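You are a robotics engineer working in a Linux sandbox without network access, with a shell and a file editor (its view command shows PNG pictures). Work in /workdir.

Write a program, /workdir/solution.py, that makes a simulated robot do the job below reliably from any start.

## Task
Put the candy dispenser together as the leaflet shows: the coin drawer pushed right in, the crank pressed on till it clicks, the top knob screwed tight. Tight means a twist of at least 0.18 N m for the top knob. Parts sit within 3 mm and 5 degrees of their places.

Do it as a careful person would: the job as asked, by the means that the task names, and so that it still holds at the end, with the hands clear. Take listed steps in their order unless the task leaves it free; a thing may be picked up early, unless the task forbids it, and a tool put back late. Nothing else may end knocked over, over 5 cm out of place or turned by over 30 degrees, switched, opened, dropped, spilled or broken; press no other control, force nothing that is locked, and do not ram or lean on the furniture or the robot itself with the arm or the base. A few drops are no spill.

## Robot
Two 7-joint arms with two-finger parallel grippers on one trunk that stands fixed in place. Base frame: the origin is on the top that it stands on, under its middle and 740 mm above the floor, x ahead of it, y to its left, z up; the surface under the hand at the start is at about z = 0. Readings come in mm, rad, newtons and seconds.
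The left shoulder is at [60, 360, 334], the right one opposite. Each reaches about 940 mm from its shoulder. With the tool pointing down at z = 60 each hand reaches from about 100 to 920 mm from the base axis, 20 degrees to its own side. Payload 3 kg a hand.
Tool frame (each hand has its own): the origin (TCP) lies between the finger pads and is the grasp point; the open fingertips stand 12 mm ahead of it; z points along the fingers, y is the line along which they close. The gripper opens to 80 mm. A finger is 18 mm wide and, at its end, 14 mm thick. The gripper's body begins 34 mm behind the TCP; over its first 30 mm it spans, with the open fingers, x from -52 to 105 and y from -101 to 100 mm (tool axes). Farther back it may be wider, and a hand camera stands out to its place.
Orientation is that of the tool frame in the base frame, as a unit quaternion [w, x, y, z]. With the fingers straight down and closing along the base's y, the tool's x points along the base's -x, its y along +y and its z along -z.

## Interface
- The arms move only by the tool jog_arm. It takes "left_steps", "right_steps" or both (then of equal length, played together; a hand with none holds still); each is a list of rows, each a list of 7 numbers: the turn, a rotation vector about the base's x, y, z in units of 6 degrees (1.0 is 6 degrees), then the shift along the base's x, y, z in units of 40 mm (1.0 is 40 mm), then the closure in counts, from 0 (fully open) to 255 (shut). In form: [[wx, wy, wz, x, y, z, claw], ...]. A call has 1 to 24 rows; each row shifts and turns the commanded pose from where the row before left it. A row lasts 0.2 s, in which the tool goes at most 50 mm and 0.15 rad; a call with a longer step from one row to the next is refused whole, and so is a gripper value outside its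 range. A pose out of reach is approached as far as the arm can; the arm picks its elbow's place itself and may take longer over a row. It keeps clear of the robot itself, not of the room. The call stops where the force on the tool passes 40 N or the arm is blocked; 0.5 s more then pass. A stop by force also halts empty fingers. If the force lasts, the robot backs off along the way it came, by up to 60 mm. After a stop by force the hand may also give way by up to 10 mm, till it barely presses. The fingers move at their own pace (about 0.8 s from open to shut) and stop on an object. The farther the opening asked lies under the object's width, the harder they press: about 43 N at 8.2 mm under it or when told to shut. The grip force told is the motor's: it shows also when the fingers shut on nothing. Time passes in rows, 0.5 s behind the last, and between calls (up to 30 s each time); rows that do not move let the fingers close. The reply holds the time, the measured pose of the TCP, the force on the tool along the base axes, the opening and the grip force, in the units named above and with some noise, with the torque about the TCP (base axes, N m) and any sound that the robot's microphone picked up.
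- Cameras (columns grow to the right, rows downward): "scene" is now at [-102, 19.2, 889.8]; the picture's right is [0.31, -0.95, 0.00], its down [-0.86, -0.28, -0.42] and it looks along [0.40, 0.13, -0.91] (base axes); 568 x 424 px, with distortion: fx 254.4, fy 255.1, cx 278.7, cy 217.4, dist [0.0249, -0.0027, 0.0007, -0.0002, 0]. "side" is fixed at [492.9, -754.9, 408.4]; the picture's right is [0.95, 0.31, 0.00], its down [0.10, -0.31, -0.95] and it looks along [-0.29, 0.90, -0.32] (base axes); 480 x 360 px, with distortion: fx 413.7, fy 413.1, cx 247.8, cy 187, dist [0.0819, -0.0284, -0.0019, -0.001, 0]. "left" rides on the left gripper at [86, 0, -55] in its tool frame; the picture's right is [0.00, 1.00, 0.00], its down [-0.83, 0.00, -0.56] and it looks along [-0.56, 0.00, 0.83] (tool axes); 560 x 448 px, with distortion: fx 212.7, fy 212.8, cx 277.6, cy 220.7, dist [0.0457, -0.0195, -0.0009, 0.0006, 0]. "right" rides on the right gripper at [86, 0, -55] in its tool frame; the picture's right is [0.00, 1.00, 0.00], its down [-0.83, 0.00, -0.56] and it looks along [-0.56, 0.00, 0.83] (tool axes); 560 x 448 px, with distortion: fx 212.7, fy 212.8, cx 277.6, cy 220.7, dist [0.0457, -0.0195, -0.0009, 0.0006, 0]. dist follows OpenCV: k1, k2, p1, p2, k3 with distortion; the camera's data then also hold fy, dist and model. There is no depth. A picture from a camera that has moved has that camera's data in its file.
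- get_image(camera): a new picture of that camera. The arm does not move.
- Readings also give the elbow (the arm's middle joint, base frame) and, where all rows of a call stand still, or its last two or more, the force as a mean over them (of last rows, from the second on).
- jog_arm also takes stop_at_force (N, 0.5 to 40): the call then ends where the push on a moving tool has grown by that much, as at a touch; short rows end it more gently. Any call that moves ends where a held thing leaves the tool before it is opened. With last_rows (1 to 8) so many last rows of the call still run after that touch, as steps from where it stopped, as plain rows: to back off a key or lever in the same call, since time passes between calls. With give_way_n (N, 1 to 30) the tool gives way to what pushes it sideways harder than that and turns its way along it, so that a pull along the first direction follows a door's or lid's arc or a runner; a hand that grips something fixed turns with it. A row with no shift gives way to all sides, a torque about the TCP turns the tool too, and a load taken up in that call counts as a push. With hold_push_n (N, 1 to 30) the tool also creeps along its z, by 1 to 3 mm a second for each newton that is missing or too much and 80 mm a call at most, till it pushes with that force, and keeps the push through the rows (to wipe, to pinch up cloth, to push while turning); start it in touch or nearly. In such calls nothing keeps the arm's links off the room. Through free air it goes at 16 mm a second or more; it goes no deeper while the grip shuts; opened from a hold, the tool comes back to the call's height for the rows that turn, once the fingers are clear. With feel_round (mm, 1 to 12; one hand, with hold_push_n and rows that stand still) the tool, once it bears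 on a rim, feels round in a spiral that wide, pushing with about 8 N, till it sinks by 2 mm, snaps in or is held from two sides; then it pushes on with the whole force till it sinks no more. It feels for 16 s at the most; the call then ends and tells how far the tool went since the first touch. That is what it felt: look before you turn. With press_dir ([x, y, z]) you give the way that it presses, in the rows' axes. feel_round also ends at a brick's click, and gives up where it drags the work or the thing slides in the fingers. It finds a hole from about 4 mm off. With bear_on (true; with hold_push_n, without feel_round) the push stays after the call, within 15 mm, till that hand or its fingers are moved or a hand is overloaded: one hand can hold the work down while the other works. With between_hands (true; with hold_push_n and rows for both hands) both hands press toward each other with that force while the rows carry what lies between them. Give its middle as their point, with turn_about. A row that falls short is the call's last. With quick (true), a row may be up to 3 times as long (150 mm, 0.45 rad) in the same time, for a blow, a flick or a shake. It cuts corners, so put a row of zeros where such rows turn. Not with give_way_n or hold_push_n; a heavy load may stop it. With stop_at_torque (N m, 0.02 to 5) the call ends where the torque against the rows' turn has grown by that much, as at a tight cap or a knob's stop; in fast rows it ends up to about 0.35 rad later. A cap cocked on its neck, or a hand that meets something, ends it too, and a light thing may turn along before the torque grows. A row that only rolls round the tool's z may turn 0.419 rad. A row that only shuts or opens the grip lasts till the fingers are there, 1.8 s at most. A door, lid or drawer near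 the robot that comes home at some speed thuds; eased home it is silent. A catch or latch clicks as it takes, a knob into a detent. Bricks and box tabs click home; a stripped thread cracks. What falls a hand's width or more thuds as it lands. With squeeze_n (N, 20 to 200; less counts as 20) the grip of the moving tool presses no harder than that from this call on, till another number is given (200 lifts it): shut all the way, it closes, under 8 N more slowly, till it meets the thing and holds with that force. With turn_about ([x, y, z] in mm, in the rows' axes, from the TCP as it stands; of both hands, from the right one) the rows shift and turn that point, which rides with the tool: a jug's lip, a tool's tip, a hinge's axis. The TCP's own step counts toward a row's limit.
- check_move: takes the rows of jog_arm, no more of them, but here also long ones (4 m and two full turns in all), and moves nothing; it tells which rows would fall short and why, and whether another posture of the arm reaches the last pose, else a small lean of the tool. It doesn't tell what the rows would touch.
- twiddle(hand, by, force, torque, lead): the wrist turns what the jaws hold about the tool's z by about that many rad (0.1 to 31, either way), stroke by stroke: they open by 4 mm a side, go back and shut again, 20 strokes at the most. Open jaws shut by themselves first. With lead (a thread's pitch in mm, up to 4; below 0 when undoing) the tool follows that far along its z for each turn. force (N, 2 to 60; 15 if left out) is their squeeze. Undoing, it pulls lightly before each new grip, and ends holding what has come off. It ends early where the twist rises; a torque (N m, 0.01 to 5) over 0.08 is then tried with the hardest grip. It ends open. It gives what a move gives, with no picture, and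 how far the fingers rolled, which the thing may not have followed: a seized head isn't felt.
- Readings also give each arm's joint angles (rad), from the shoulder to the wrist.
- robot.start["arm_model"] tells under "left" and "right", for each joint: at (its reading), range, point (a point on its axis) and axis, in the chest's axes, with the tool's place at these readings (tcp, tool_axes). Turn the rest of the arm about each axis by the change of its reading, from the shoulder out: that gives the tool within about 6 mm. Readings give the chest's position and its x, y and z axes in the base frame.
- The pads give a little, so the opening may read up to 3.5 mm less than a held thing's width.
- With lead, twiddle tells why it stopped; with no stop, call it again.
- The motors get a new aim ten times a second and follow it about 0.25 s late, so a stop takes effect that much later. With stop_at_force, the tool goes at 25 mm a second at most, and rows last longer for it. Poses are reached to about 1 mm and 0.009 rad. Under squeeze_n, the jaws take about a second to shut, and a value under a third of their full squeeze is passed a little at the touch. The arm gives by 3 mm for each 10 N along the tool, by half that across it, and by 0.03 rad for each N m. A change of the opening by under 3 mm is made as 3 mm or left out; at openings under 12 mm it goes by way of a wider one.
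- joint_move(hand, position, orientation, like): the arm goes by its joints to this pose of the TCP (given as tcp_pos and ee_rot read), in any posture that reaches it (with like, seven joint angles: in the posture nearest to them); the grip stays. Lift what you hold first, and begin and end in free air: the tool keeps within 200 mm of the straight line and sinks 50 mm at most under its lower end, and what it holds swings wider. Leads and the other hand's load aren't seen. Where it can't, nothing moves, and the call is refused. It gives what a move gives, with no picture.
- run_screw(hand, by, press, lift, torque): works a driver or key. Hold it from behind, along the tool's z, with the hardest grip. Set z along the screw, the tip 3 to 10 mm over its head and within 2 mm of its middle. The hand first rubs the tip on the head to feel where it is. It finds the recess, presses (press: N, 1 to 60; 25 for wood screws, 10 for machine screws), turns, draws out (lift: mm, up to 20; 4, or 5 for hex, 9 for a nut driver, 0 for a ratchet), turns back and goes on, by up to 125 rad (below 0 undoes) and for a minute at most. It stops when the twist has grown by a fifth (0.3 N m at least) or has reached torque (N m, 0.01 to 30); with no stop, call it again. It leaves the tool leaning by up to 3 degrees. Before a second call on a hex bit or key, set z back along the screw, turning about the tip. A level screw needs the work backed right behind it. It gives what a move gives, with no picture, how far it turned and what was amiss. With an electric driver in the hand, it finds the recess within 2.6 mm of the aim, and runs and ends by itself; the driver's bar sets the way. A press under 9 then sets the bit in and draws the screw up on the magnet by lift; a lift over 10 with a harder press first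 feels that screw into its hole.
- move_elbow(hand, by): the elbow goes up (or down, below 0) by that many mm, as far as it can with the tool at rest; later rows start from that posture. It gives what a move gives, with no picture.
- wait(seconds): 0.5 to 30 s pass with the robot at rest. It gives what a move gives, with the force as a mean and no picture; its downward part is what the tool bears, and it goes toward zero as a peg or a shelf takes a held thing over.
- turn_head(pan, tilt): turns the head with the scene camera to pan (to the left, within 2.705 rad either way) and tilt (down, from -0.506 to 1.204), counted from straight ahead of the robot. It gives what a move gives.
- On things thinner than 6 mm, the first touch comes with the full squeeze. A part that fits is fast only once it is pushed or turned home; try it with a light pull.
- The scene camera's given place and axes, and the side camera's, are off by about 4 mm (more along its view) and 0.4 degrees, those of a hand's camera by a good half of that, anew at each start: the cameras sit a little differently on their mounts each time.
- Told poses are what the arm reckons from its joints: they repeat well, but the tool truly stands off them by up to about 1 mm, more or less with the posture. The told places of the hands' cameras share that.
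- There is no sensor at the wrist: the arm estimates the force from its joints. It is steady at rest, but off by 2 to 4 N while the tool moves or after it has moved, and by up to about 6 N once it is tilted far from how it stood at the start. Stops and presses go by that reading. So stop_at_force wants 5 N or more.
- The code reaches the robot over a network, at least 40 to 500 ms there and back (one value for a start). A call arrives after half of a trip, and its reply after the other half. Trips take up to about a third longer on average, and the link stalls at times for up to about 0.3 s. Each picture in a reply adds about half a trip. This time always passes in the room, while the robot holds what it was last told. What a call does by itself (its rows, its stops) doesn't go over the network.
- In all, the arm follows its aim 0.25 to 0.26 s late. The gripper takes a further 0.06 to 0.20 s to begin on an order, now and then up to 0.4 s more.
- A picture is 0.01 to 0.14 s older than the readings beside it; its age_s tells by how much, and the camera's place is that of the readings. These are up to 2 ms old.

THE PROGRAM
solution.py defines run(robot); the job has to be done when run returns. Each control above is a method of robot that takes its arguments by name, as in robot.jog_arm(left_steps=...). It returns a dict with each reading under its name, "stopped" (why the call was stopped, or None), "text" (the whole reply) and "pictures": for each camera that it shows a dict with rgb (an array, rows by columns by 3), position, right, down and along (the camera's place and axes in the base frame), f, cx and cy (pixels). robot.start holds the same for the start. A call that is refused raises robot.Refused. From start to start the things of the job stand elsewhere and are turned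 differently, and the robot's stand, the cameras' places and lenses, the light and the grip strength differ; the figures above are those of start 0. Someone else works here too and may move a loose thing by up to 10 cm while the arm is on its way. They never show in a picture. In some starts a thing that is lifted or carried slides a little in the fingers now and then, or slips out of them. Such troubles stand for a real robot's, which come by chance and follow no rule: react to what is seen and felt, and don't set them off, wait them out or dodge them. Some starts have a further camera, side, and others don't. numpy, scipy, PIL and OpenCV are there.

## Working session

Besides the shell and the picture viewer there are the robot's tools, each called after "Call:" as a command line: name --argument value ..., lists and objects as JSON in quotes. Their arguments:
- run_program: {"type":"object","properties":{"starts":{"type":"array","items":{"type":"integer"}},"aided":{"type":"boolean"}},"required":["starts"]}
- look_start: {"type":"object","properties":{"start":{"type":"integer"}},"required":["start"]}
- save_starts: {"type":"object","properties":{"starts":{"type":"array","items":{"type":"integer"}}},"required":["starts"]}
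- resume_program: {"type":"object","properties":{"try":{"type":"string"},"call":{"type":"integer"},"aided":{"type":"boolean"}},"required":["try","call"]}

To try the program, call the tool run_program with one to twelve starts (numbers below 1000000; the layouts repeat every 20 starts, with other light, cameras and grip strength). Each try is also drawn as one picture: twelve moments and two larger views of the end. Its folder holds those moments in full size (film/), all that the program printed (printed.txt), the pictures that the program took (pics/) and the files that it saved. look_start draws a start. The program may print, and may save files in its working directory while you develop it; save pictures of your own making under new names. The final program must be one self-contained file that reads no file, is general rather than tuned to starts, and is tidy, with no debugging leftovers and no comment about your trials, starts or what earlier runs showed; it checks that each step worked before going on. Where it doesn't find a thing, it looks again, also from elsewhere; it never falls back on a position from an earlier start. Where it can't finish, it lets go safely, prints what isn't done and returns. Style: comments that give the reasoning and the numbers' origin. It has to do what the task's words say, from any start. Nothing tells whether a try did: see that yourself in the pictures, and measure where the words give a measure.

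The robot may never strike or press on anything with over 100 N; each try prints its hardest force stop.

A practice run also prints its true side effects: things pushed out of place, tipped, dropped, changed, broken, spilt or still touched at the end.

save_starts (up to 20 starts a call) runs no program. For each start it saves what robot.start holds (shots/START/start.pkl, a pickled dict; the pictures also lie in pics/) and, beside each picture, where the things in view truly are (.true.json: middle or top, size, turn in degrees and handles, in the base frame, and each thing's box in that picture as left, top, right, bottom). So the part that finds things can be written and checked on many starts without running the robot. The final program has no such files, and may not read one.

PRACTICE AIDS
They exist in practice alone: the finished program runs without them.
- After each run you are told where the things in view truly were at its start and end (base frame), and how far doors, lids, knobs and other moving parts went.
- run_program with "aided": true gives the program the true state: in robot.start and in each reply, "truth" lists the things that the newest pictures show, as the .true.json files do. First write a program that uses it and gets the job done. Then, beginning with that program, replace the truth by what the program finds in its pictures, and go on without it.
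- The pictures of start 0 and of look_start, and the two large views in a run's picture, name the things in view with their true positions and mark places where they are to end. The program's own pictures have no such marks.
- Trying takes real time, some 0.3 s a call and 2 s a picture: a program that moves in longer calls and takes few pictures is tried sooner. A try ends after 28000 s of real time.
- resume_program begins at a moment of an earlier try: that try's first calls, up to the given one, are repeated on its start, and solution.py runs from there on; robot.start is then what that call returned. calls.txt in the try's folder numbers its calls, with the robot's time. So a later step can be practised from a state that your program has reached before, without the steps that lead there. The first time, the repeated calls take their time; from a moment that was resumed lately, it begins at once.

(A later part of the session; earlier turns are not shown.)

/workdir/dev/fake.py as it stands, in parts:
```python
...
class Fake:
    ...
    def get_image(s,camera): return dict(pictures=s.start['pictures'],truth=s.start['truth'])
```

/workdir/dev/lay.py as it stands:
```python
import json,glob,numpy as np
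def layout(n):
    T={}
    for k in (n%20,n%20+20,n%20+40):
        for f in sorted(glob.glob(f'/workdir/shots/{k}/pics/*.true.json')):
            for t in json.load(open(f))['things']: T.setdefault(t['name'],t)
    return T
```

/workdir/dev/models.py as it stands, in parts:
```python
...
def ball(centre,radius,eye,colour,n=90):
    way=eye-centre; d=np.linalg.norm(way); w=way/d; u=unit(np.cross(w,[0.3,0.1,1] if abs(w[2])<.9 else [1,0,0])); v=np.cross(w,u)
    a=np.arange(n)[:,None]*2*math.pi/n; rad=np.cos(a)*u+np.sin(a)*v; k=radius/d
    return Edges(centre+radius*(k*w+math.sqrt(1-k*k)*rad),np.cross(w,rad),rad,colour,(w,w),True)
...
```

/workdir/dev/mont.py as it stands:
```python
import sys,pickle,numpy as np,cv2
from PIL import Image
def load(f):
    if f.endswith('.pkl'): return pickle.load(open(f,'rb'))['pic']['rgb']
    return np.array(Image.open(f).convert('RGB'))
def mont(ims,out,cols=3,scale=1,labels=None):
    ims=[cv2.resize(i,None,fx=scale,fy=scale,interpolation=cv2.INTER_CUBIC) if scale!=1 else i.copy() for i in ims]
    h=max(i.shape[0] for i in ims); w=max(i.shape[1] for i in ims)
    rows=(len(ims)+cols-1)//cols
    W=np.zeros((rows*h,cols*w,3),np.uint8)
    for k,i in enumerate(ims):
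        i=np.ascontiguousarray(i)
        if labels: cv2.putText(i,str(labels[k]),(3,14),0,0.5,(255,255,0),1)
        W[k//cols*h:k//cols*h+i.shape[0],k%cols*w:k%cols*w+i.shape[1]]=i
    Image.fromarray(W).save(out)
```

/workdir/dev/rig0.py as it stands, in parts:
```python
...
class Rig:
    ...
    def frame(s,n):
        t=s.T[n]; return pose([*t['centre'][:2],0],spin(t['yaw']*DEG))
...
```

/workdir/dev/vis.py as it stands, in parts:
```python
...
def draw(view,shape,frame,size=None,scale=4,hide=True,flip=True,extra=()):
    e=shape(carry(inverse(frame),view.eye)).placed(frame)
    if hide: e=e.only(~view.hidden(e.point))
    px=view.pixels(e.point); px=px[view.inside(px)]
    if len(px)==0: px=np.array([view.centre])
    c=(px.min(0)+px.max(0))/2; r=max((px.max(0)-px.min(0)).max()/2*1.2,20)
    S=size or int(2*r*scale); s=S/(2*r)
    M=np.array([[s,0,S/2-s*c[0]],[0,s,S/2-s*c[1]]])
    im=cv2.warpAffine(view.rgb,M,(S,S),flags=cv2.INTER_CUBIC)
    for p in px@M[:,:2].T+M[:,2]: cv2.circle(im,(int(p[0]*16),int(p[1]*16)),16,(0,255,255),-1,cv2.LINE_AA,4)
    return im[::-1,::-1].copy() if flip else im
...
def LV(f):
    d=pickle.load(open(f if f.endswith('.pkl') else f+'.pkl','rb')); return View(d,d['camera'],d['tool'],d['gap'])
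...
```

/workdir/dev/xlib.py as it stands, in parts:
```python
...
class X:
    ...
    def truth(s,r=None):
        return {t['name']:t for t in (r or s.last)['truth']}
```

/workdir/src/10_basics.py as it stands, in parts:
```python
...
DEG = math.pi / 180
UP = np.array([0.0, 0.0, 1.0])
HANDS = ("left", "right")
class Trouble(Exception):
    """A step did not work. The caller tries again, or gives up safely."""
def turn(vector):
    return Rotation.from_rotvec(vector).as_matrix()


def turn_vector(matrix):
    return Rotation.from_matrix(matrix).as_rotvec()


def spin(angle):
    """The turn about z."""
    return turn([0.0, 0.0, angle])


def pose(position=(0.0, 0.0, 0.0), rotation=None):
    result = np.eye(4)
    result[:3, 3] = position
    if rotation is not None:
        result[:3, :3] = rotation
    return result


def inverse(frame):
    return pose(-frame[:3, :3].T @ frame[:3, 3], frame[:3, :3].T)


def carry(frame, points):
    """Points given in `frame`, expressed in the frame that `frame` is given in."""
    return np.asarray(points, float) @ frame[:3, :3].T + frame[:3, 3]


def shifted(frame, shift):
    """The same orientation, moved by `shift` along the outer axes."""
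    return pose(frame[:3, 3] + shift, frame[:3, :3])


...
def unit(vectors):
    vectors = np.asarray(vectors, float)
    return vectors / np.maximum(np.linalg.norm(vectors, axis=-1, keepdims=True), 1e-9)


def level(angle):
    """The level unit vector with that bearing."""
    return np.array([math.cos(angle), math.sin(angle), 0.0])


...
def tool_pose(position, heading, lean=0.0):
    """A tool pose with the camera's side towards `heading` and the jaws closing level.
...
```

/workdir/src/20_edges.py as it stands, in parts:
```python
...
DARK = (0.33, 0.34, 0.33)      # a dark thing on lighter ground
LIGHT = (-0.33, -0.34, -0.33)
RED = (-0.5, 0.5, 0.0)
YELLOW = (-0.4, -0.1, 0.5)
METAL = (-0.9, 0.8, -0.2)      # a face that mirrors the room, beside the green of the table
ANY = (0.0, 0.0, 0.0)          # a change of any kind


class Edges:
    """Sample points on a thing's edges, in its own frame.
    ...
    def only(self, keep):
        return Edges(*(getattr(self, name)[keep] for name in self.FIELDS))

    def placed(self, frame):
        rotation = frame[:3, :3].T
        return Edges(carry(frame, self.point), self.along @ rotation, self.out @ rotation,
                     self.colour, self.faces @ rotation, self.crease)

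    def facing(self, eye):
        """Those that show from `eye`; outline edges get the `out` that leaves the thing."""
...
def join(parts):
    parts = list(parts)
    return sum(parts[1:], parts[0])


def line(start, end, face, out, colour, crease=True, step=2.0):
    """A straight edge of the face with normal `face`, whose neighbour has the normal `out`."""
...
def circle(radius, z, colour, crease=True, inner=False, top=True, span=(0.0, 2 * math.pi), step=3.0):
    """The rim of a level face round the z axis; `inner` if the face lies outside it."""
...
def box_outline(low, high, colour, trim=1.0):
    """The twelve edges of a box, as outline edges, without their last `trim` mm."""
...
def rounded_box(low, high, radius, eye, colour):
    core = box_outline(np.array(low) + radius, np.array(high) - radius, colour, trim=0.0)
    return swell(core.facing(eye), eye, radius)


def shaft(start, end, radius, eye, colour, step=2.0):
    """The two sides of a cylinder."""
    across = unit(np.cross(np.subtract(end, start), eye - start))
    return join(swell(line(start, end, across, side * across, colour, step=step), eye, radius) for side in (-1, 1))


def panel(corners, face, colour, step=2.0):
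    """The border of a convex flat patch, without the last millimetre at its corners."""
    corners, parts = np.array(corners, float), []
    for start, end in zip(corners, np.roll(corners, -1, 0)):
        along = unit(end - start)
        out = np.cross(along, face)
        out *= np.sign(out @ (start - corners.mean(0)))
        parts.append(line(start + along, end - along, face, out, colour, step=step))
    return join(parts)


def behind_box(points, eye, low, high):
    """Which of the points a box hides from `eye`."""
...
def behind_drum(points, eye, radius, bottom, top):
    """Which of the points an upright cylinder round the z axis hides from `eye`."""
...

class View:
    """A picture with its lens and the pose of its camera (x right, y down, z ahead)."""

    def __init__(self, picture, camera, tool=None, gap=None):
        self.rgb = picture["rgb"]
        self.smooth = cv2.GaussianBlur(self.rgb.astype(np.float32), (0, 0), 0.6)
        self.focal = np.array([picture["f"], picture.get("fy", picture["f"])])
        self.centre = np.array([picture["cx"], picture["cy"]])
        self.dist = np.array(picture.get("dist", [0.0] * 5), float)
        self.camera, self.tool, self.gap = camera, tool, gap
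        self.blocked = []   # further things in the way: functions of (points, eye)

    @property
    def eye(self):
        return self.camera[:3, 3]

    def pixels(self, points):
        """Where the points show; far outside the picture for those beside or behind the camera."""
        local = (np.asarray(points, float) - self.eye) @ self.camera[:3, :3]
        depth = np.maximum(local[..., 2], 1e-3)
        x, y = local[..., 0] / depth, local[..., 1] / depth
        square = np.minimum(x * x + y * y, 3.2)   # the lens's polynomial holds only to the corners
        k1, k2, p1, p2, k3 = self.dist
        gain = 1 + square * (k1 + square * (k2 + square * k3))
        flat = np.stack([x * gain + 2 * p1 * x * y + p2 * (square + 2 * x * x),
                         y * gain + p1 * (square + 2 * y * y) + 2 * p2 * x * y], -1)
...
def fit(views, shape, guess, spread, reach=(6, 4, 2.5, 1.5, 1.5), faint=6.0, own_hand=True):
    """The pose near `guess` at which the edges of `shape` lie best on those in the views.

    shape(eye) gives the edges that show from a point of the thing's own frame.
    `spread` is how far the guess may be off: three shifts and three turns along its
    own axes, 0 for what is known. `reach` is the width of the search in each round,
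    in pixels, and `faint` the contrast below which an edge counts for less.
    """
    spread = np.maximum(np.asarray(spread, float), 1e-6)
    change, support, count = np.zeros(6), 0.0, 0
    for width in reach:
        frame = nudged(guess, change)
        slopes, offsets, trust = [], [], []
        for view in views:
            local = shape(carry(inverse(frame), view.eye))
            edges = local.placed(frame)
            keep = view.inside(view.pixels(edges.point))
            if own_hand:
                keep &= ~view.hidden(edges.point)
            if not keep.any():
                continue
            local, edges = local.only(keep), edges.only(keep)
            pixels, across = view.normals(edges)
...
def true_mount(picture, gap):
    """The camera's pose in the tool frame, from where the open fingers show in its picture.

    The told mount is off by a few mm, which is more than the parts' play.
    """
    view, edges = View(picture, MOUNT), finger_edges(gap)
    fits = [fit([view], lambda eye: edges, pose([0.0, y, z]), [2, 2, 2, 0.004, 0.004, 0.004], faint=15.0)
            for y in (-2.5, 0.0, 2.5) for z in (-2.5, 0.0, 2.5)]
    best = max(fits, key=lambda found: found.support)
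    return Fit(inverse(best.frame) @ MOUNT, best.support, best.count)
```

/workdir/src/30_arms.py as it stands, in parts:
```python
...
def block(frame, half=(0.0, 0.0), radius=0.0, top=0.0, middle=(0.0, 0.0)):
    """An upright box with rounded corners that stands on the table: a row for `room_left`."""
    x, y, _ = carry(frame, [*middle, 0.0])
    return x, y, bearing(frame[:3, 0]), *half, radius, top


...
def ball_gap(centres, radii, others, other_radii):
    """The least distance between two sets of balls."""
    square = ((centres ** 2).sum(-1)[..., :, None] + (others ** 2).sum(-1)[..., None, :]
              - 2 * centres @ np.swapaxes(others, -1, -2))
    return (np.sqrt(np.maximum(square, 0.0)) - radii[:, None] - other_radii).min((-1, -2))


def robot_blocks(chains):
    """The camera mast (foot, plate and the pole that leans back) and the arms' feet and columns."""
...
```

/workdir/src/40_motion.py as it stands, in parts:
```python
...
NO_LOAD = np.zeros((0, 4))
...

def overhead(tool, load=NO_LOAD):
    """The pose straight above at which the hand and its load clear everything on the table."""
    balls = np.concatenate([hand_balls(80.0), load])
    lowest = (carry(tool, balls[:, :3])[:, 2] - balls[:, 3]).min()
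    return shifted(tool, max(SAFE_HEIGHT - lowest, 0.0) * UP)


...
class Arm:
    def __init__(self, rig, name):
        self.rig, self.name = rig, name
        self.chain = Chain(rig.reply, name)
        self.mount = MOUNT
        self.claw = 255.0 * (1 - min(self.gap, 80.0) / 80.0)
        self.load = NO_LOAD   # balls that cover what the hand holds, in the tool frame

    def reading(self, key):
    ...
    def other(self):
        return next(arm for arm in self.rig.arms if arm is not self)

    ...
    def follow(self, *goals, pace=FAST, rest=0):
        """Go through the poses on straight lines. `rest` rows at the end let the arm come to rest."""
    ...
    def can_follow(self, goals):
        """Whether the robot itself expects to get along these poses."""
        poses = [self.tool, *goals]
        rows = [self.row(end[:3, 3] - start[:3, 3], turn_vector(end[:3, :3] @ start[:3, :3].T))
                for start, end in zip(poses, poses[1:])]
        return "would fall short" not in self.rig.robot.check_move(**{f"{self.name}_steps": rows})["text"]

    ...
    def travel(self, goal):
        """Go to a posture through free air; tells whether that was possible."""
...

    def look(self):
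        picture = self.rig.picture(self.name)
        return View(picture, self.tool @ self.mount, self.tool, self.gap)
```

View /workdir/pics/m1.png

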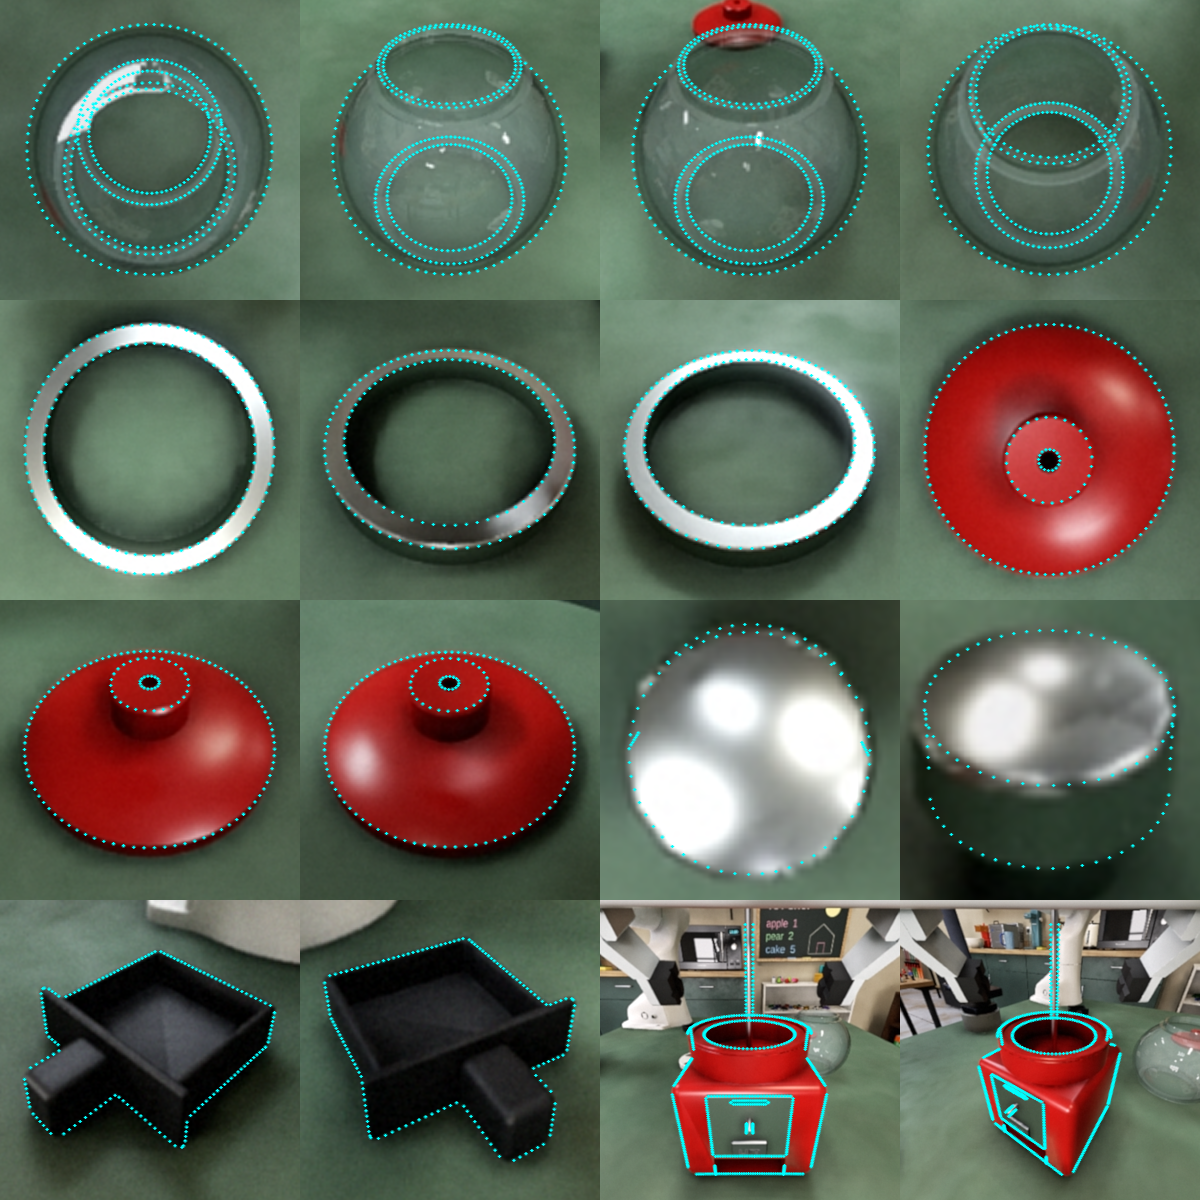

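```bash
cd /workdir && python3 - <<'E'
import re
p='src/20_edges.py'; s=open(p).read()
s=s.replace('''METAL = (-0.9, 0.8, -0.2)      # a face that mirrors the room, beside the green of the table
''','''METAL = (-0.9, 0.8, -0.2)      # a face that mirrors the room, beside the green of the table
GREY = (-1.7, 2.1, -0.55)      # the same by hue alone, where highlights would mislead
''')
s=s.replace('''def panel(corners''','''def ball(centre, radius, eye, colour, count=90):
    """The outline of a sphere."""
    way = unit(eye - centre)
    near = min(radius / np.linalg.norm(eye - centre), 0.99)
    first = unit(np.cross(way, np.eye(3)[np.argmin(np.abs(way))]))
    angle = np.linspace(0.0, 2 * math.pi, count, endpoint=False)[:, None]
    out = np.cos(angle) * first + np.sin(angle) * np.cross(way, first)
    return Edges(centre + radius * (near * way + math.sqrt(1 - near ** 2) * out), np.cross(way, out), out,
                 colour, (way, way), True)


def sheen(core, radius, span, eye, up):
    """Where chrome, rounded about the edges `core`, turns from mirroring the room to mirroring the table.

    Its true outline cannot be seen: that mirrors the very green that lies behind it.
    """
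    angle = np.linspace(0.0, span, 25)[None, :, None]
    normal = np.cos(angle) * core.faces[:, :1] + np.sin(angle) * core.faces[:, 1:]
    sight = unit(eye - core.point)
    seen = np.maximum((normal * sight[:, None]).sum(2), 0.0)
    rise = 2 * seen * (normal @ up) - (sight @ up)[:, None] + 0.08   # of the mirrored ray, over the table's edge
    row, k = np.nonzero((rise[:, :-1] > 0) != (rise[:, 1:] > 0))
    onward = normal[row, k + 1] - normal[row, k]
    border = unit(normal[row, k] + onward * (rise[row, k] / (rise[row, k] - rise[row, k + 1]))[:, None])
    return Edges(core.point[row] + radius * border, core.along[row], unit(onward) * np.sign(rise[row, k])[:, None],
                 GREY, np.stack([border, border], 1), True)


def panel(corners''')
s=s.replace('''    shape(eye) gives the edges that show from a point of the thing's own frame.
''','''    shape(eye, up) gives the edges that show from a point, both in the thing's own frame.
''')
s=s.replace("local = shape(carry(inverse(frame), view.eye))","local = shape(carry(inverse(frame), view.eye), frame[2, :3])")
s=s.replace("fit([view], lambda eye: edges,","fit([view], lambda eye, up: edges,")
open(p,'w').write(s)
p='dev/vis.py'; s=open(p).read()
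s=s.replace("e=shape(carry(inverse(frame),view.eye)).placed(frame)","e=shape(carry(inverse(frame),view.eye),frame[2,:3]).placed(frame)")
open(p,'w').write(s)
E
cat > src/25_shapes.py <<'E'


# ---------------------------------------------------------------------------
# The parts, as measured in close pictures
# ---------------------------------------------------------------------------

# The base's frame stands on the table under the rod, with x to its front. A round part's
# stands in the middle of its underside, the drawer's at the foot of the back of its front
# plate and the crank's in the mouth of its hub; in the last two, x points to the handle.

AHEAD, ASIDE = np.eye(3)[:2]
BODY = np.array([[-55.8, -56.0, 3.2], [56.0, 56.0, 99.6]])
ROD_TOP = 268.0
DRAWER_BOXES = (((-54.2, -29.0, 0.0), (0.0, 29.0, 18.0), 1.2),     # tray: corners and the edges' radius
                ((0.0, -33.9, 0.0), (3.0, 33.9, 22.0), 0.8),       # front plate
                ((1.0, -7.5, 0.4), (26.6, 7.5, 18.1), 1.9))        # handle
CRANK_BAR = np.array([[14.5, -23.0, -6.4], [28.0, 23.0, 6.4]])
ON_END = pose(rotation=turn([0.0, math.pi / 2, 0.0]))              # lays a shape's z along x


def opposite(colour):
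    return tuple(-np.array(colour))


def beyond(edges, eye):
    """Points far behind the ground just outside the edges: an outline shows only where these do."""
    return edges.point + 1.5 * unit(edges.out) + 400.0 * unit(edges.point - eye)


def front_panel(x, half, bottom, top, colour):
    return panel([(x, -half, bottom), (x, half, bottom), (x, half, top), (x, -half, top)], AHEAD, colour)


def front_edges(eye, up):
    """The base's chrome plate with its coin slot, and the sides of the drawer's slot."""
    sides = [line((56.0, side * 30.0, 9.0), (56.0, side * 30.0, 26.0), AHEAD, side * ASIDE, DARK) for side in (-1, 1)]
    return join([front_panel(57.7, 30.0, 33.7, 94.1, opposite(RED)), front_panel(57.7, 13.0, 87.1, 90.0, DARK),
                 *sides]).facing(eye)


def body_edges(eye, up):
    body = rounded_box(*BODY, 7.4, eye, RED)
    return body.only(~behind_drum(beyond(body, eye), eye, 53.0, 100.0, 125.0)) + front_edges(eye, up)


def collar_edges(eye, up):
    outside = circle(52.9, 124.8, RED, crease=False).facing(eye) + shaft(103 * UP, 123 * UP, 52.9, eye, RED)
    return outside.only(~behind_box(beyond(outside, eye), eye, *BODY))


def rod_edges(eye, up, bottom=232.0):
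    return shaft(bottom * UP, 265.0 * UP, 2.8, eye, ANY, step=1.5)


def base_edges(eye, up):
    return (body_edges(eye, up) + collar_edges(eye, up)
            + circle(40.1, 121.8, LIGHT, inner=True).facing(eye) + shaft(140 * UP, 265 * UP, 2.8, eye, ANY, step=5.0))


def drawer_edges(eye, up):
    """It is black, so only its outline shows."""
    parts = []
    for box in DRAWER_BOXES:
        edges = rounded_box(*box, eye, DARK)
        ground = beyond(edges, eye)
        covered = [behind_box(ground, eye, *other[:2]) for other in DRAWER_BOXES if other is not box]
        parts.append(edges.only(~np.any(covered, 0)))
    return join(parts)


def crank_edges(eye, up):
    bar = sheen(box_outline(CRANK_BAR[0] + 3.2, CRANK_BAR[1] - 3.2, GREY, trim=0.0), 3.2, math.pi / 2, eye, up)
    bar = bar.only((np.abs(bar.point[:, 1]) > 10.0) | (bar.point[:, 0] > 17.5))
    hub = sheen(line(2 * AHEAD, 12.5 * AHEAD, -UP, ASIDE, GREY, crease=False, step=1.5), 9.0, 2 * math.pi, eye, up)
    rim = circle(9.0, 0.0, GREY, step=1.5).placed(ON_END)
    sight = unit(eye - rim.point)
    bright = 2 * np.maximum((rim.out * sight).sum(1), 0.0) * (rim.out @ up) > sight @ up + 0.05
    hub += Edges(rim.point, rim.along, -AHEAD, GREY, rim.faces, True).only(bright)
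    return bar + hub.only(~behind_box(hub.point, eye, CRANK_BAR[0] + 0.5, CRANK_BAR[1] - 0.5))


def spoked_edges(eye, colour, thickness, half_window, height):
    """A disc with three windows, the first of them along x, and a hub with a bore."""
    parts = [circle(39.5, thickness, colour, crease=False), circle(39.5, 0.0, colour, crease=False, top=False)]
    for middle in np.arange(3) * 120 * DEG:
        span = (middle - half_window + 0.05, middle + half_window - 0.05)
        parts.append(circle(34.8, thickness, colour, inner=True, span=span, step=2.0))
        for side in (-1, 1):
            spoke = level(middle + side * half_window)
            parts.append(line(13.0 * spoke + thickness * UP, 33.8 * spoke + thickness * UP,
                              UP, side * np.cross(spoke, UP), colour))
    disc = join(parts).facing(eye)
    hub = circle(10.9, height, LIGHT) + circle(3.2, height, LIGHT, inner=True)
    return disc.only(~behind_drum(disc.point, eye, 12.0, 0.0, height)) + hub.facing(eye)


def wheel_edges(eye, up):
    return spoked_edges(eye, LIGHT, 9.2, 27.5 * DEG, 21.8)


def guard_edges(eye, up):
    return spoked_edges(eye, YELLOW, 2.4, 41.5 * DEG, 17.9)


def gasket_edges(eye, up):
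    return join(circle(radius, z, DARK, crease=False, inner=radius < 45, top=z > 0)
                for radius in (40.9, 48.1) for z in (0.0, 9.4)).facing(eye)


def globe_edges(eye, up):
    """Clear plastic shows a dark outline, and pale rings where its neck and its foot are seen end on."""
    sphere = ball(47.2 * UP, 61.1, eye, DARK)
    rings = [circle(radius, z, LIGHT, inner=inner)
             for radius, z, inner in ((32.8, 105.0, False), (30.4, 105.0, True), (43.9, 9.2, False), (37.0, 9.2, True))]
    return join([sphere.only((sphere.point[:, 2] > 12.0) & (sphere.point[:, 2] < 88.0)), *rings])


def ring_edges(eye, up):
    return (circle(40.7, 10.6, METAL) + circle(34.5, 11.0, METAL, inner=True)).facing(eye)


def dome_edges(eye, up):
    rim = circle(45.7, 5.6, RED)
    rim = rim.only(~behind_drum(rim.point, eye, 14.5, 0.0, 28.0) & ~behind_drum(rim.point, eye, 30.0, 0.0, 12.0))
    return (rim + circle(13.5, 28.0, ANY) + circle(3.35, 28.0, LIGHT, inner=True)).facing(eye)


def knob_edges(eye, up):
    return (circle(13.1, 21.6, METAL, step=1.5) + circle(13.1, 10.8, ANY, crease=False, top=False, step=1.5)
            ).facing(eye) + shaft(11.8 * UP, 20.6 * UP, 13.1, eye, ANY, step=1.5)


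def hoop_balls(radius, z, size):
    return [(*(radius * level(angle))[:2], z, size) for angle in np.arange(10) * 36 * DEG]


def spins(count):
    return [pose(rotation=spin(2 * math.pi * k / count)) for k in range(count)]


class Part:
    """`balls` cover it, `twins` are the turns that leave it the same, `seat` is its pose on the base."""

    def __init__(self, title, edges, balls, twins, seat):
        self.title, self.edges, self.twins, self.seat = title, edges, twins, seat
        self.balls = np.array(balls, float)


# In the order of the leaflet. It shows the wheel and the guard with a window to the side.
PARTS = {
    "drawer": Part("coin drawer", drawer_edges,
                   [(x, y, 9, 13) for x in (-45, -27, -8) for y in (-22, 0, 22)] + [(17, 0, 9, 12)],
                   spins(1), pose([56.0, 0.0, 8.3])),
    "crank": Part("crank", crank_edges, [(21, -16, 0, 10), (21, 0, 0, 10), (21, 16, 0, 10), (7, 0, 0, 11)],
                  [pose(), pose(rotation=turn(math.pi * AHEAD))], pose([58.5, 0.0, 72.0])),
    "wheel": Part("dispensing wheel", wheel_edges, hoop_balls(30, 5, 11) + [(0, 0, 11, 15)],
                  spins(3), pose(100.0 * UP, spin(90 * DEG))),
    "guard": Part("guard plate", guard_edges, hoop_balls(30, 2, 11) + [(0, 0, 9, 14)],
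                  spins(3), pose(122.0 * UP, spin(90 * DEG))),
    "gasket": Part("globe gasket", gasket_edges, hoop_balls(41, 5, 9), spins(24), pose(122.0 * UP)),
    "globe": Part("globe", globe_edges, [(0, 0, 47, 61)], spins(24), pose(122.0 * UP)),
    "ring": Part("top ring", ring_edges, hoop_balls(35, 5, 8), spins(24), pose(217.0 * UP)),
    "dome": Part("dome", dome_edges, hoop_balls(34, 5, 12) + [(0, 0, 14, 18)], spins(24), pose(226.0 * UP)),
    "knob": Part("top knob", knob_edges, [(0, 0, 13, 16)], spins(24), pose(254.0 * UP)),
}
E
python3 - <<'E'
exec(open('/workdir/dev/vis.py').read())
from lay import layout
import time
def go(n,files,lay=18,yaw=0,off=pose(),name=None,sp=(5,5,.3,0,0,0),shape=None):
    t={k.split()[-1]:t for k,t in layout(lay).items()}[name or n]
    V=[LV(f) for f in sorted(glob.glob(files))]; F=pose([*t['centre'][:2],0],spin((t['yaw']+yaw)*DEG))@off
    print(n)
    for v in V:
        t0=time.time(); f=fit([v],shape or PARTS[n].edges,shifted(F,[2,-2,0]),sp,reach=(9,6,4,2.5,1.5,1.5)); d=inverse(F)@f.frame; print('  ',f.frame[:3,3]-F[:3,3],turn_vector(d[:3,:3])/DEG,round(f.support,2),f.count,round(time.time()-t0,2))
R='runs/014_start18/'
for n in ('globe','ring','dome','knob','gasket'): go(n,R+n+'_*.pkl')
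Y=(5,5,.3,0,0,.2)
go('guard',R+'guard_*.pkl',name='plate',sp=Y); go('wheel','runs/016_start24/wheel_*.pkl',4,sp=Y); go('drawer','runs/016_start24/drawer_*.pkl',4,-90,pose([14,0,0]),sp=Y)
go('crank',R+'crank_*.pkl',18,-90,pose([-14,0,11.7],turn([0,11*DEG,0])),sp=Y)
go('base',R+'base_*.pkl',18,-90,pose([-3,0,0]),sp=Y,shape=base_edges)
E
```

```text
globe
   [-1.06  1.03 -0.09] [-0. -0.  0.] 0.74 392 0.02
   [-0.03  0.64 -0.02] [0. 0. 0.] 0.54 370 0.02
   [ 0.26  0.41 -0.16] [-0.  0.  0.] 0.69 370 0.02
   [ 0.46  0.28 -0.05] [0. 0. 0.] 0.67 392 0.02
ring
   [ 0.23 -0.49  0.1 ] [ 0. -0. -0.] 1.0 157 0.01
   [ 0.38 -0.43  0.35] [ 0.  0. -0.] 0.95 157 0.01
   [ 0.46 -0.77 -0.23] [0. 0. 0.] 0.99 157 0.01
dome
   [-0.25  0.78  0.09] [ 0. -0. -0.] 0.98 140 0.01
   [ 0.39  0.47 -0.24] [ 0. -0.  0.] 0.82 140 0.01
   [ 0.28  0.45 -0.33] [0. 0. 0.] 0.88 140 0.01
knob
   [-0.45 -0.79 -0.02] [-0. -0. -0.] 0.81 84 0.01
   [-0.13 -0.23  0.  ] [-0. -0.  0.] 0.53 92 0.01
gasket
   [ 0.37 -1.06 -0.12] [0. 0. 0.] 0.95 187 0.01
   [ 0.46 -0.37 -0.39] [ 0. -0.  0.] 0.98 187 0.01
   [ 0.34 -0.42 -0.47] [0. 0. 0.] 0.86 187 0.01
guard
   [-0.29 -0.95 -0.23] [-0.    0.   -0.19] 0.99 248 0.02
   [ 0.35 -0.7   0.01] [ 0.    0.   -0.33] 0.94 239 0.02
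   [-0.03 -0.6  -0.44] [ 0.    0.   -0.31] 0.9 239 0.02
wheel
   [-0.62  0.74  0.13] [-0.   -0.   -0.35] 1.0 227 0.02
   [ 0.26  0.18 -0.22] [-0.   -0.   -0.31] 0.94 219 0.02
   [-0.23  0.17 -0.12] [ 0.    0.   -0.36] 0.93 220 0.02
   [ 0.41  0.7  -0.27] [-0.    0.   -0.25] 0.92 219 0.02
drawer
   [ 1.41  0.73 -0.1 ] [ 0.   -0.   -0.69] 0.57 154 0.03
   [ 0.17  0.43 -0.36] [-0.   -0.   -0.48] 0.9 153 0.03
crank
   [ 1.08  0.3  -0.31] [0.   0.   1.86] 0.69 61 0.02
   [ 2.06 -0.51 -0.08] [ 0.   -0.    0.06] 0.65 62 0.01
   [ 0.19 -1.31 -0.39] [-0.    0.   -0.91] 0.66 61 0.01
   [ 2.18 -1.72 -0.01] [ 0.    0.   -0.86] 0.6 59 0.01
   [ 1.5   0.93 -0.24] [-0.    0.    0.28] 0.8 61 0.01
base
   [-0.14  0.14 -0.1 ] [0.   0.   0.06] 0.73 537 0.03
   [0.28 1.72 0.03] [-0.    0.   -0.18] 0.97 304 0.03
```

```bash
cd /workdir && python3 - <<'E'
p='src/20_edges.py'; s=open(p).read()
s=s.replace('''class View:''','''def behind_balls(points, eye, balls):
    """Which of the points any of the balls (rows of x, y, z, radius) hides from `eye`."""
    way, to_ball = (points - eye)[:, None], balls[:, :3] - eye
    share = np.clip((way * to_ball).sum(2) / (way ** 2).sum(2), 0.0, 1.0)
    return (np.linalg.norm(share[..., None] * way - to_ball, axis=2) < balls[:, 3]).any(1)


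class View:''')
s=s.replace('''# ---------------------------------------------------------------------------
# The hand's own shape''','''def best_fit(views, shape, guess, spread, apart_by=3.0, **options):
    """The best of several fits that begin round the guess: a small thing's edges are easily mistaken."""
    starts = [np.zeros(3)] + [apart_by * level(k * 60 * DEG) for k in range(6)]
    return max((fit(views, shape, shifted(guess, start), spread, **options) for start in starts),
               key=lambda found: found.support)


# ---------------------------------------------------------------------------
# The hand's own shape''')
open(p,'w').write(s)
p='src/40_motion.py'; s=open(p).read()
s=s.replace('''        self.load = NO_LOAD   # balls that cover what the hand holds, in the tool frame
''','''        self.holds, self.held = None, None   # the name of what it holds, and that thing's pose in the tool frame
''')
s=s.replace('''    @property
    def other(self):''','''    @property
    def load(self):
        return load_balls(self.holds, self.held) if self.holds in PARTS else NO_LOAD

    @property
    def other(self):''')
s=s.replace('''def overhead(''','''def load_balls(name, frame):
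    """The balls that cover a part at that pose."""
    balls = PARTS[name].balls
    return np.column_stack([carry(frame, balls[:, :3]), balls[:, 3]])


def overhead(''')
s=s.replace('''    def look(self):
        picture = self.rig.picture(self.name)
        return View(picture, self.tool @ self.mount, self.tool, self.gap)''','''    def rise(self):
        self.follow(overhead(self.tool, self.load))

    def look(self):
        return View(self.rig.picture(self.name), self.tool @ self.mount, self.tool, self.gap)

    def look_past(self):
        """A view in which what the hand holds counts as being in the way."""
        view = self.look()
        if self.holds in PARTS:
            balls = load_balls(self.holds, self.tool @ self.held)
            view.blocked.append(lambda points, eye: behind_balls(points, eye, balls))
        return view''')
open(p,'w').write(s)
E
cat > src/50_rig.py <<'E'


class Rig:
    """The robot, and what it knows of the table."""

    def __init__(self, robot):
        self.robot, self.reply = robot, robot.start
        self.arms = [Arm(self, hand) for hand in HANDS]
        self.fixed = robot_blocks([arm.chain for arm in self.arms])
        self.places = {}   # the poses of the base, the leaflet and the loose parts
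        self.built = []    # the parts that sit on the base
        self.clicked = False

    def call(self, name, **arguments):
        self.reply = getattr(self.robot, name)(**arguments)
        self.clicked |= any("heard" in line and "click" in line for line in self.reply["text"].splitlines())

    def picture(self, camera):
        return self.robot.get_image(camera=camera)["pictures"][camera]

    def base_blocks(self, frame):
        blocks = [block(frame, (48, 48), 9, 100), block(frame, radius=54, top=135), block(frame, radius=7, top=270),
                  block(frame, (12, 30), 2, 95, (74, 0))]   # the drawer's handle and the crank
        if "globe" in self.built:
            blocks += [block(frame, radius=62, top=205), block(frame, radius=47, top=245),
                       block(frame, radius=15, top=285)]
        return blocks

    def blocks(self, near=()):
        """What stands on the table, but for the things in `near`."""
        blocks = []
        for name, frame in self.places.items():
            if name in near:
                continue
            if name == "base":
                blocks += self.base_blocks(frame)
            elif name == "leaflet":   # 420 x 193 x 265 mm; its face leans back from its front edge
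                blocks += [block(frame, (210, 96.5 - 14 * k), 0, 53 * (k + 1), (0, 14 * k)) for k in range(5)]
            else:
                balls = load_balls(name, frame)
                middle = balls[:, :2].mean(0)
                radius = (np.linalg.norm(balls[:, :2] - middle, axis=1) + balls[:, 3]).max()
                blocks.append(block(pose([*middle, 0.0]), radius=radius, top=(balls[:, 2] + balls[:, 3]).max()))
        return blocks

    def plans(self, ways, arms=None, **options):
        """Plans for either arm, the best first. The other arm is taken to get out of the way, but for its shoulder."""
        found = []
        for arm in arms or self.arms:
            found += arm.plans(ways, other=(arm.other.chain.points[1:2], np.array([75.0])), **options)
        return sorted(found, key=lambda plan: plan.cost)

    def make_room(self, plan):
        """Get the other arm out of the plan's way; tells whether it is."""
        other = plan.arm.other
        swept = [plan.arm.balls(joints) for joints in plan.path]
        centres, radii = np.array([balls[0] for balls in swept]), swept[0][1]

        def room(joints):
            return ball_gap(centres, radii, *other.balls(joints)).min()

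        if room(other.joints) < 60.0 and other.holds != "base":
            parkings = other.parkings()
            merit = [min(room(joints), 60.0) - 5 * np.abs(joints - other.joints).max() for joints in parkings]
            for k in np.argsort(merit)[::-1][:3]:
                if room(parkings[k]) > 15.0 and other.travel(parkings[k]):
                    break
        return room(other.joints) > 15.0

    def begin(self, plans):
        """Bring an arm to the beginning of the first of the plans that can be carried out."""
        for plan in plans[:10]:
            if self.make_room(plan) and plan.arm.travel(plan.path[0]) and plan.arm.can_follow(plan.way):
                return plan
        raise Trouble("no arm can get there")

    def park(self, arm):
        arm.rise()
        parkings = arm.parkings()
        return any(arm.travel(parkings[k]) for k in np.argsort(np.abs(parkings - arm.joints).max(1))[:3])
E
cat > src/70_grips.py <<'E'


# ---------------------------------------------------------------------------
# How each part is held, and the way that it takes to its seat
# ---------------------------------------------------------------------------

HOVER = 65.0   # mm over a grip from which the hand's camera has the whole part in view


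class Grip:
    """The tool's pose in the part's frame, the opening to come with, and the width between the pads."""

    def __init__(self, tool, opening, width, cost=0.0):
        self.tool, self.opening, self.width, self.cost = tool, opening, width, cost


def over(point, floor, heading, lean):
    """A tool pose above `point` whose fingers' lowest corner (9 x 12.3 mm from the TCP) is at height `floor`."""
    return tool_pose([*point, floor + 12.3 * math.cos(lean) + 9.0 * abs(math.sin(lean))], heading, lean)


def crank_grips(frame):
    """Across the ends of its bar, so that the pads line it up. The leans are those that it has on the pin."""
    grips = []
    for twin in PARTS["crank"].twins:
        for lean in (-16, -20, -26, -34, -42, 33, 40, 48, 56):
            tool = twin @ tool_pose([21.3, 0.0, 0.0], 0.0 if lean < 0 else math.pi, lean * DEG)
            fingers = carry(frame @ tool, [(9.0, 0.0, 12.3), (-9.0, 0.0, 12.3)])
            if (frame @ tool)[2, 2] < -0.5:
                back = max(1.2 - fingers[:, 2].min(), 0.0) / -(frame @ tool)[2, 2]
                if back < 10.0:   # the pads end 10 mm from the TCP
                    grips.append(Grip(tool @ pose(-max(back, 3.0) * UP), 70.0, 46.0))
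    return grips


def grips_for(name, frame):
    """The grips with which the part, lying at `frame`, can be brought to its seat.

    The rod is longer than the fingers. With a lean of 45 degrees or more it passes between the
    hand's body and its camera, so whatever has to go far down the rod is held that way.
    """
    if name == "drawer":
        return [Grip(over((19.0, 0.0), 1.8, 0.0 if lean < 0 else math.pi, lean * DEG), 44.0, 15.0)
                for lean in (-26, -20, 45)]
    if name == "crank":
        return crank_grips(frame)
    if name in ("wheel", "guard"):   # by the hub
        return [Grip(over((0.0, 0.0), 10.5 if name == "wheel" else 4.0, heading * DEG, 46 * DEG), 50.0, 22.0)
                for heading in range(0, 120, 15)]
    if name == "gasket":   # by its wall, so that it stays round
        return [Grip(over((44.5, 0.0), 1.2, side * 90 * DEG, 47 * DEG), 32.0, 7.0) for side in (-1, 1)]
    if name == "globe":    # by its neck
        return [Grip(over((0.0, 0.0), 96.0, 0.0, 0.0), 80.0, 66.0)]
    if name == "ring":     # wider than the jaws open
        return [Grip(over((37.6, 0.0), 4.0, side * 90 * DEG, 0.0), 30.0, 6.0) for side in (-1, 1)]
    if name == "dome":     # by its boss
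        return [Grip(over((0.0, 0.0), 16.5, 0.0, 0.0), 56.0, 27.0)]
    return [Grip(over((0.0, 0.0), 8.0, 0.0, 0.0), 56.0, 27.0)]


# How high over its seat a part is let go: where the rod would reach the hand, or a finger the base.
LET_GO = {"wheel": 72.0, "guard": 56.0, "gasket": 2.5, "globe": 6.0, "ring": 7.0, "dome": 0.0, "knob": 0.0}


def route(name):
    """The part's poses in the base's frame, from where it waits while the base is measured to where it is let go."""
    seat = PARTS[name].seat
    if name == "drawer":   # the hand's back would meet the base on the last 22 mm
        return [shifted(seat, [95.0, 0.0, 25.0]), shifted(seat, 62.0 * AHEAD), shifted(seat, 22.0 * AHEAD)]
    if name == "crank":
        return [shifted(seat, 50.0 * AHEAD), shifted(seat, 16.0 * AHEAD), seat]
    return [shifted(seat, (ROD_TOP + 20.0 - seat[2, 3]) * UP), shifted(seat, LET_GO[name] * UP)]


def pick_way(tool):
    hover = shifted(tool, HOVER * UP)
    return [overhead(hover), hover, tool]


def seat_way(name, base, twin, held):
    """The tool's way when it holds the part at `held` and sets it turned by `twin`."""
    tools = [base @ stop @ twin @ inverse(held) for stop in route(name)]
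    return [overhead(tools[0], load_balls(name, held)), *tools]
E
cat > dev/t1.py <<'E'
exec(open('/workdir/dev/vis.py').read())
import time
exec(open('/workdir/dev/fake.py').read()); exec(open('/workdir/dev/truth.py').read())
for n in [int(a) for a in sys.argv[1:]] or range(20):
    g=TruthRig(Fake(n)); g.take(g.robot.start); out=[]; t0=time.time()
    base=g.places['base']
    for name,part in PARTS.items():
        F=g.places[name]; G=grips_for(name,F); res=''
        ways=[pick_way(F@t@x.tool) for x in G for t in part.twins[:1 if name=='crank' else None]]; nt=len(ways)//len(G)
        P=g.plans(ways,gap=G[0].opening,near=(name,))
        del g.places[name]
        S=[]
        for k,x in enumerate(G):
            h=inverse(x.tool)
            for p in g.plans([seat_way(name,base,t,h) for t in part.twins],gap=x.width,load=load_balls(name,h),near=('base',)): S.append((p.arm.name,k,p.cost))
        for a in HANDS:
            pk=min([p.cost for p in P if p.arm.name==a],default=99); st=min([s[2] for s in S if s[0]==a],default=99)
            tot=min([p.cost+s[2] for p in P if p.arm.name==a for s in S if s[0]==a and s[1]==p.index//nt],default=99)
            res+=' %s'%(a[0].upper()+'%.1f'%tot if tot<99 else ('p' if pk<99 else '-')+('s' if st<99 else '-'))
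        out.append(name[:3]+res); g.built.append(name)
    print(n,' | '.join(out),round(time.time()-t0,1),flush=True)
E
cat > dev/truth.py <<'E'


import pickle
np.set_printoptions(precision=2,suppress=True,linewidth=200)
NAMES={'candy dispenser base':'base','coin drawer':'drawer','dispenser crank':'crank','dispensing wheel':'wheel','guard plate':'guard','globe gasket':'gasket','dispenser globe':'globe','top ring':'ring','dispenser dome':'dome','top knob':'knob','leaflet':'leaflet'}
def true_frame(t):
    n=NAMES[t['name']]; c=t['centre']; y=t['yaw']*DEG; z=t['foot_top_z'][0]
    if n=='base': return pose([*c[:2],z],spin(y-90*DEG))@pose([-3,0,0])
    if n=='drawer': return pose([*c[:2],z],spin(y-90*DEG))@pose([14,0,0])
    if n=='crank':
        if t['foot_top_z'][1]>26: return pose([*c[:2],0],spin(y-90*DEG)@turn([0,-90*DEG,0]))
        return pose([*c[:2],0],spin(y-90*DEG))@pose([-13,0,11.7],turn([0,11*DEG,0]))
    return pose([*c[:2],z],spin(y))
class TruthRig(Rig):
    def take(s,r):
        s.T=getattr(s,'T',{})
        for t in r.get('truth',[]):
            n=NAMES[t['name']]; s.T[n]=t
            if n not in s.built and all(a.holds!=n for a in s.arms) and (n not in s.places or np.linalg.norm((s.places[n]-true_frame(t))[:2,3])>5): s.places[n]=true_frame(t)
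    def picture(s,cam):
        r=s.robot.get_image(camera=cam); s.take(r); return r['pictures'][cam]
    def call(s,name,**k):
        Rig.call(s,name,**k)
        for l in s.reply['text'].split('\n'):
            if 'heard' in l or 'stopped' in l or 'felt' in l: print('   >',l[:250])
def save(name,v): pickle.dump(dict(rgb=v.rgb,f=v.focal[0],fy=v.focal[1],cx=v.centre[0],cy=v.centre[1],dist=v.dist,camera=v.camera,tool=v.tool,gap=v.gap),open(name+'.pkl','wb'))
E
timeout 550 python3 dev/t1.py
```

```text
0 dra p- -- | cra ps ps | whe L2.1 -s | gua L0.3 R1.1 | gas L1.1 R0.5 | glo L0.7 R0.9 | rin -s R1.6 | dom L0.7 -s | kno L0.7 -s 5.8
1 dra p- -- | cra -- p- | whe L1.7 R0.7 | gua L0.4 R2.4 | gas L0.3 R0.2 | glo L0.8 p- | rin L0.4 R1.7 | dom L0.9 -- | kno L0.7 p- 6.3
2 dra p- -- | cra -- -s | whe L3.8 -s | gua L0.9 R2.6 | gas L0.3 R1.6 | glo L2.2 -s | rin L1.4 R0.1 | dom L1.9 -s | kno -s -s 5.6
3 dra -s -s | cra -- -s | whe -s -s | gua -s -s | gas L0.7 R1.0 | glo p- R0.2 | rin L2.4 R0.8 | dom p- -s | kno L2.6 -s 4.8
4 dra p- p- | cra -- -- | whe L0.5 R0.3 | gua -s R0.7 | gas L0.3 R2.1 | glo L0.1 p- | rin -s R4.1 | dom L0.1 p- | kno -s -s 6.1
5 dra -s -- | cra -- -- | whe -s R0.3 | gua L0.4 R1.4 | gas L0.2 R2.1 | glo L0.2 R0.1 | rin L0.8 R3.7 | dom L1.0 -s | kno -s -s 4.7
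6 dra -s -s | cra p- -s | whe L0.8 -s | gua L0.6 R0.3 | gas L0.2 R1.3 | glo -s R0.1 | rin L1.1 -s | dom L1.6 -s | kno L2.3 -s 5.2
7 dra -- p- | cra -- -- | whe L0.8 -s | gua -s R0.2 | gas -s R2.0 | glo L0.1 R1.1 | rin -s R2.8 | dom L0.1 R1.1 | kno -s -s 3.9
8 dra -- -- | cra -- -s | whe -s -s | gua L0.3 R0.8 | gas L0.2 R0.6 | glo L1.1 R0.5 | rin L0.7 -s | dom L3.7 -s | kno -s -s 4.0
9 dra p- p- | cra -s -s | whe -s -s | gua L2.4 R0.4 | gas -s -s | glo L0.6 R0.2 | rin L0.5 R1.0 | dom -s -s | kno L1.7 -s 3.8
10 dra p- -- | cra -- -- | whe L4.5 -s | gua L0.9 R0.7 | gas L0.2 R0.1 | glo L2.0 R0.1 | rin L0.7 R0.1 | dom L1.3 -s | kno L1.0 -s 4.5
11 dra -s ps | cra -- -s | whe L1.8 R1.4 | gua L0.6 R1.9 | gas L0.7 R0.2 | glo p- R0.9 | rin p- R0.2 | dom -- -s | kno p- -s 4.5
12 dra -- p- | cra p- -- | whe L3.3 R2.2 | gua L1.1 R1.6 | gas L0.7 R1.4 | glo L0.2 R0.1 | rin -s R4.4 | dom L1.0 -s | kno L0.2 -s 4.4
13 dra -- -- | cra -- -- | whe -s R0.2 | gua L0.7 R1.4 | gas L1.4 R2.5 | glo L0.1 R0.7 | rin -s R1.0 | dom L1.5 R1.6 | kno L0.4 -s 4.6
14 dra -- -- | cra -- -- | whe -s -s | gua L0.3 R1.0 | gas L0.2 R0.6 | glo L3.1 R0.8 | rin -s R1.1 | dom L3.5 -s | kno L3.4 R1.9 5.5
15 dra -- -- | cra -- -- | whe L0.7 R0.2 | gua -s R3.1 | gas L0.6 R0.2 | glo L0.1 -s | rin L0.1 -s | dom L1.3 -s | kno -s -s 4.5
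16 dra p- -- | cra -s -s | whe L1.0 R1.8 | gua L0.3 R0.6 | gas L0.7 R0.2 | glo L1.4 R0.1 | rin L0.2 R1.8 | dom L1.4 -s | kno L0.2 R1.3 4.8
17 dra -- -- | cra -- -- | whe L0.7 R0.6 | gua L0.5 R0.6 | gas L0.3 R0.2 | glo L0.3 R0.2 | rin L0.2 R0.2 | dom -s -s | kno L0.1 -s 4.7
18 dra -s -- | cra -s -- | whe L1.6 R0.7 | gua L0.3 R0.9 | gas L1.2 R0.2 | glo L2.1 R0.2 | rin L0.2 R3.7 | dom L2.9 -s | kno L0.6 -s 4.7
19 dra -- -- | cra -- -- | whe -s -s | gua L0.5 R0.8 | gas L0.2 R0.1 | glo p- R0.1 | rin L2.8 R0.2 | dom -s -s | kno L2.5 -s 4.4
```

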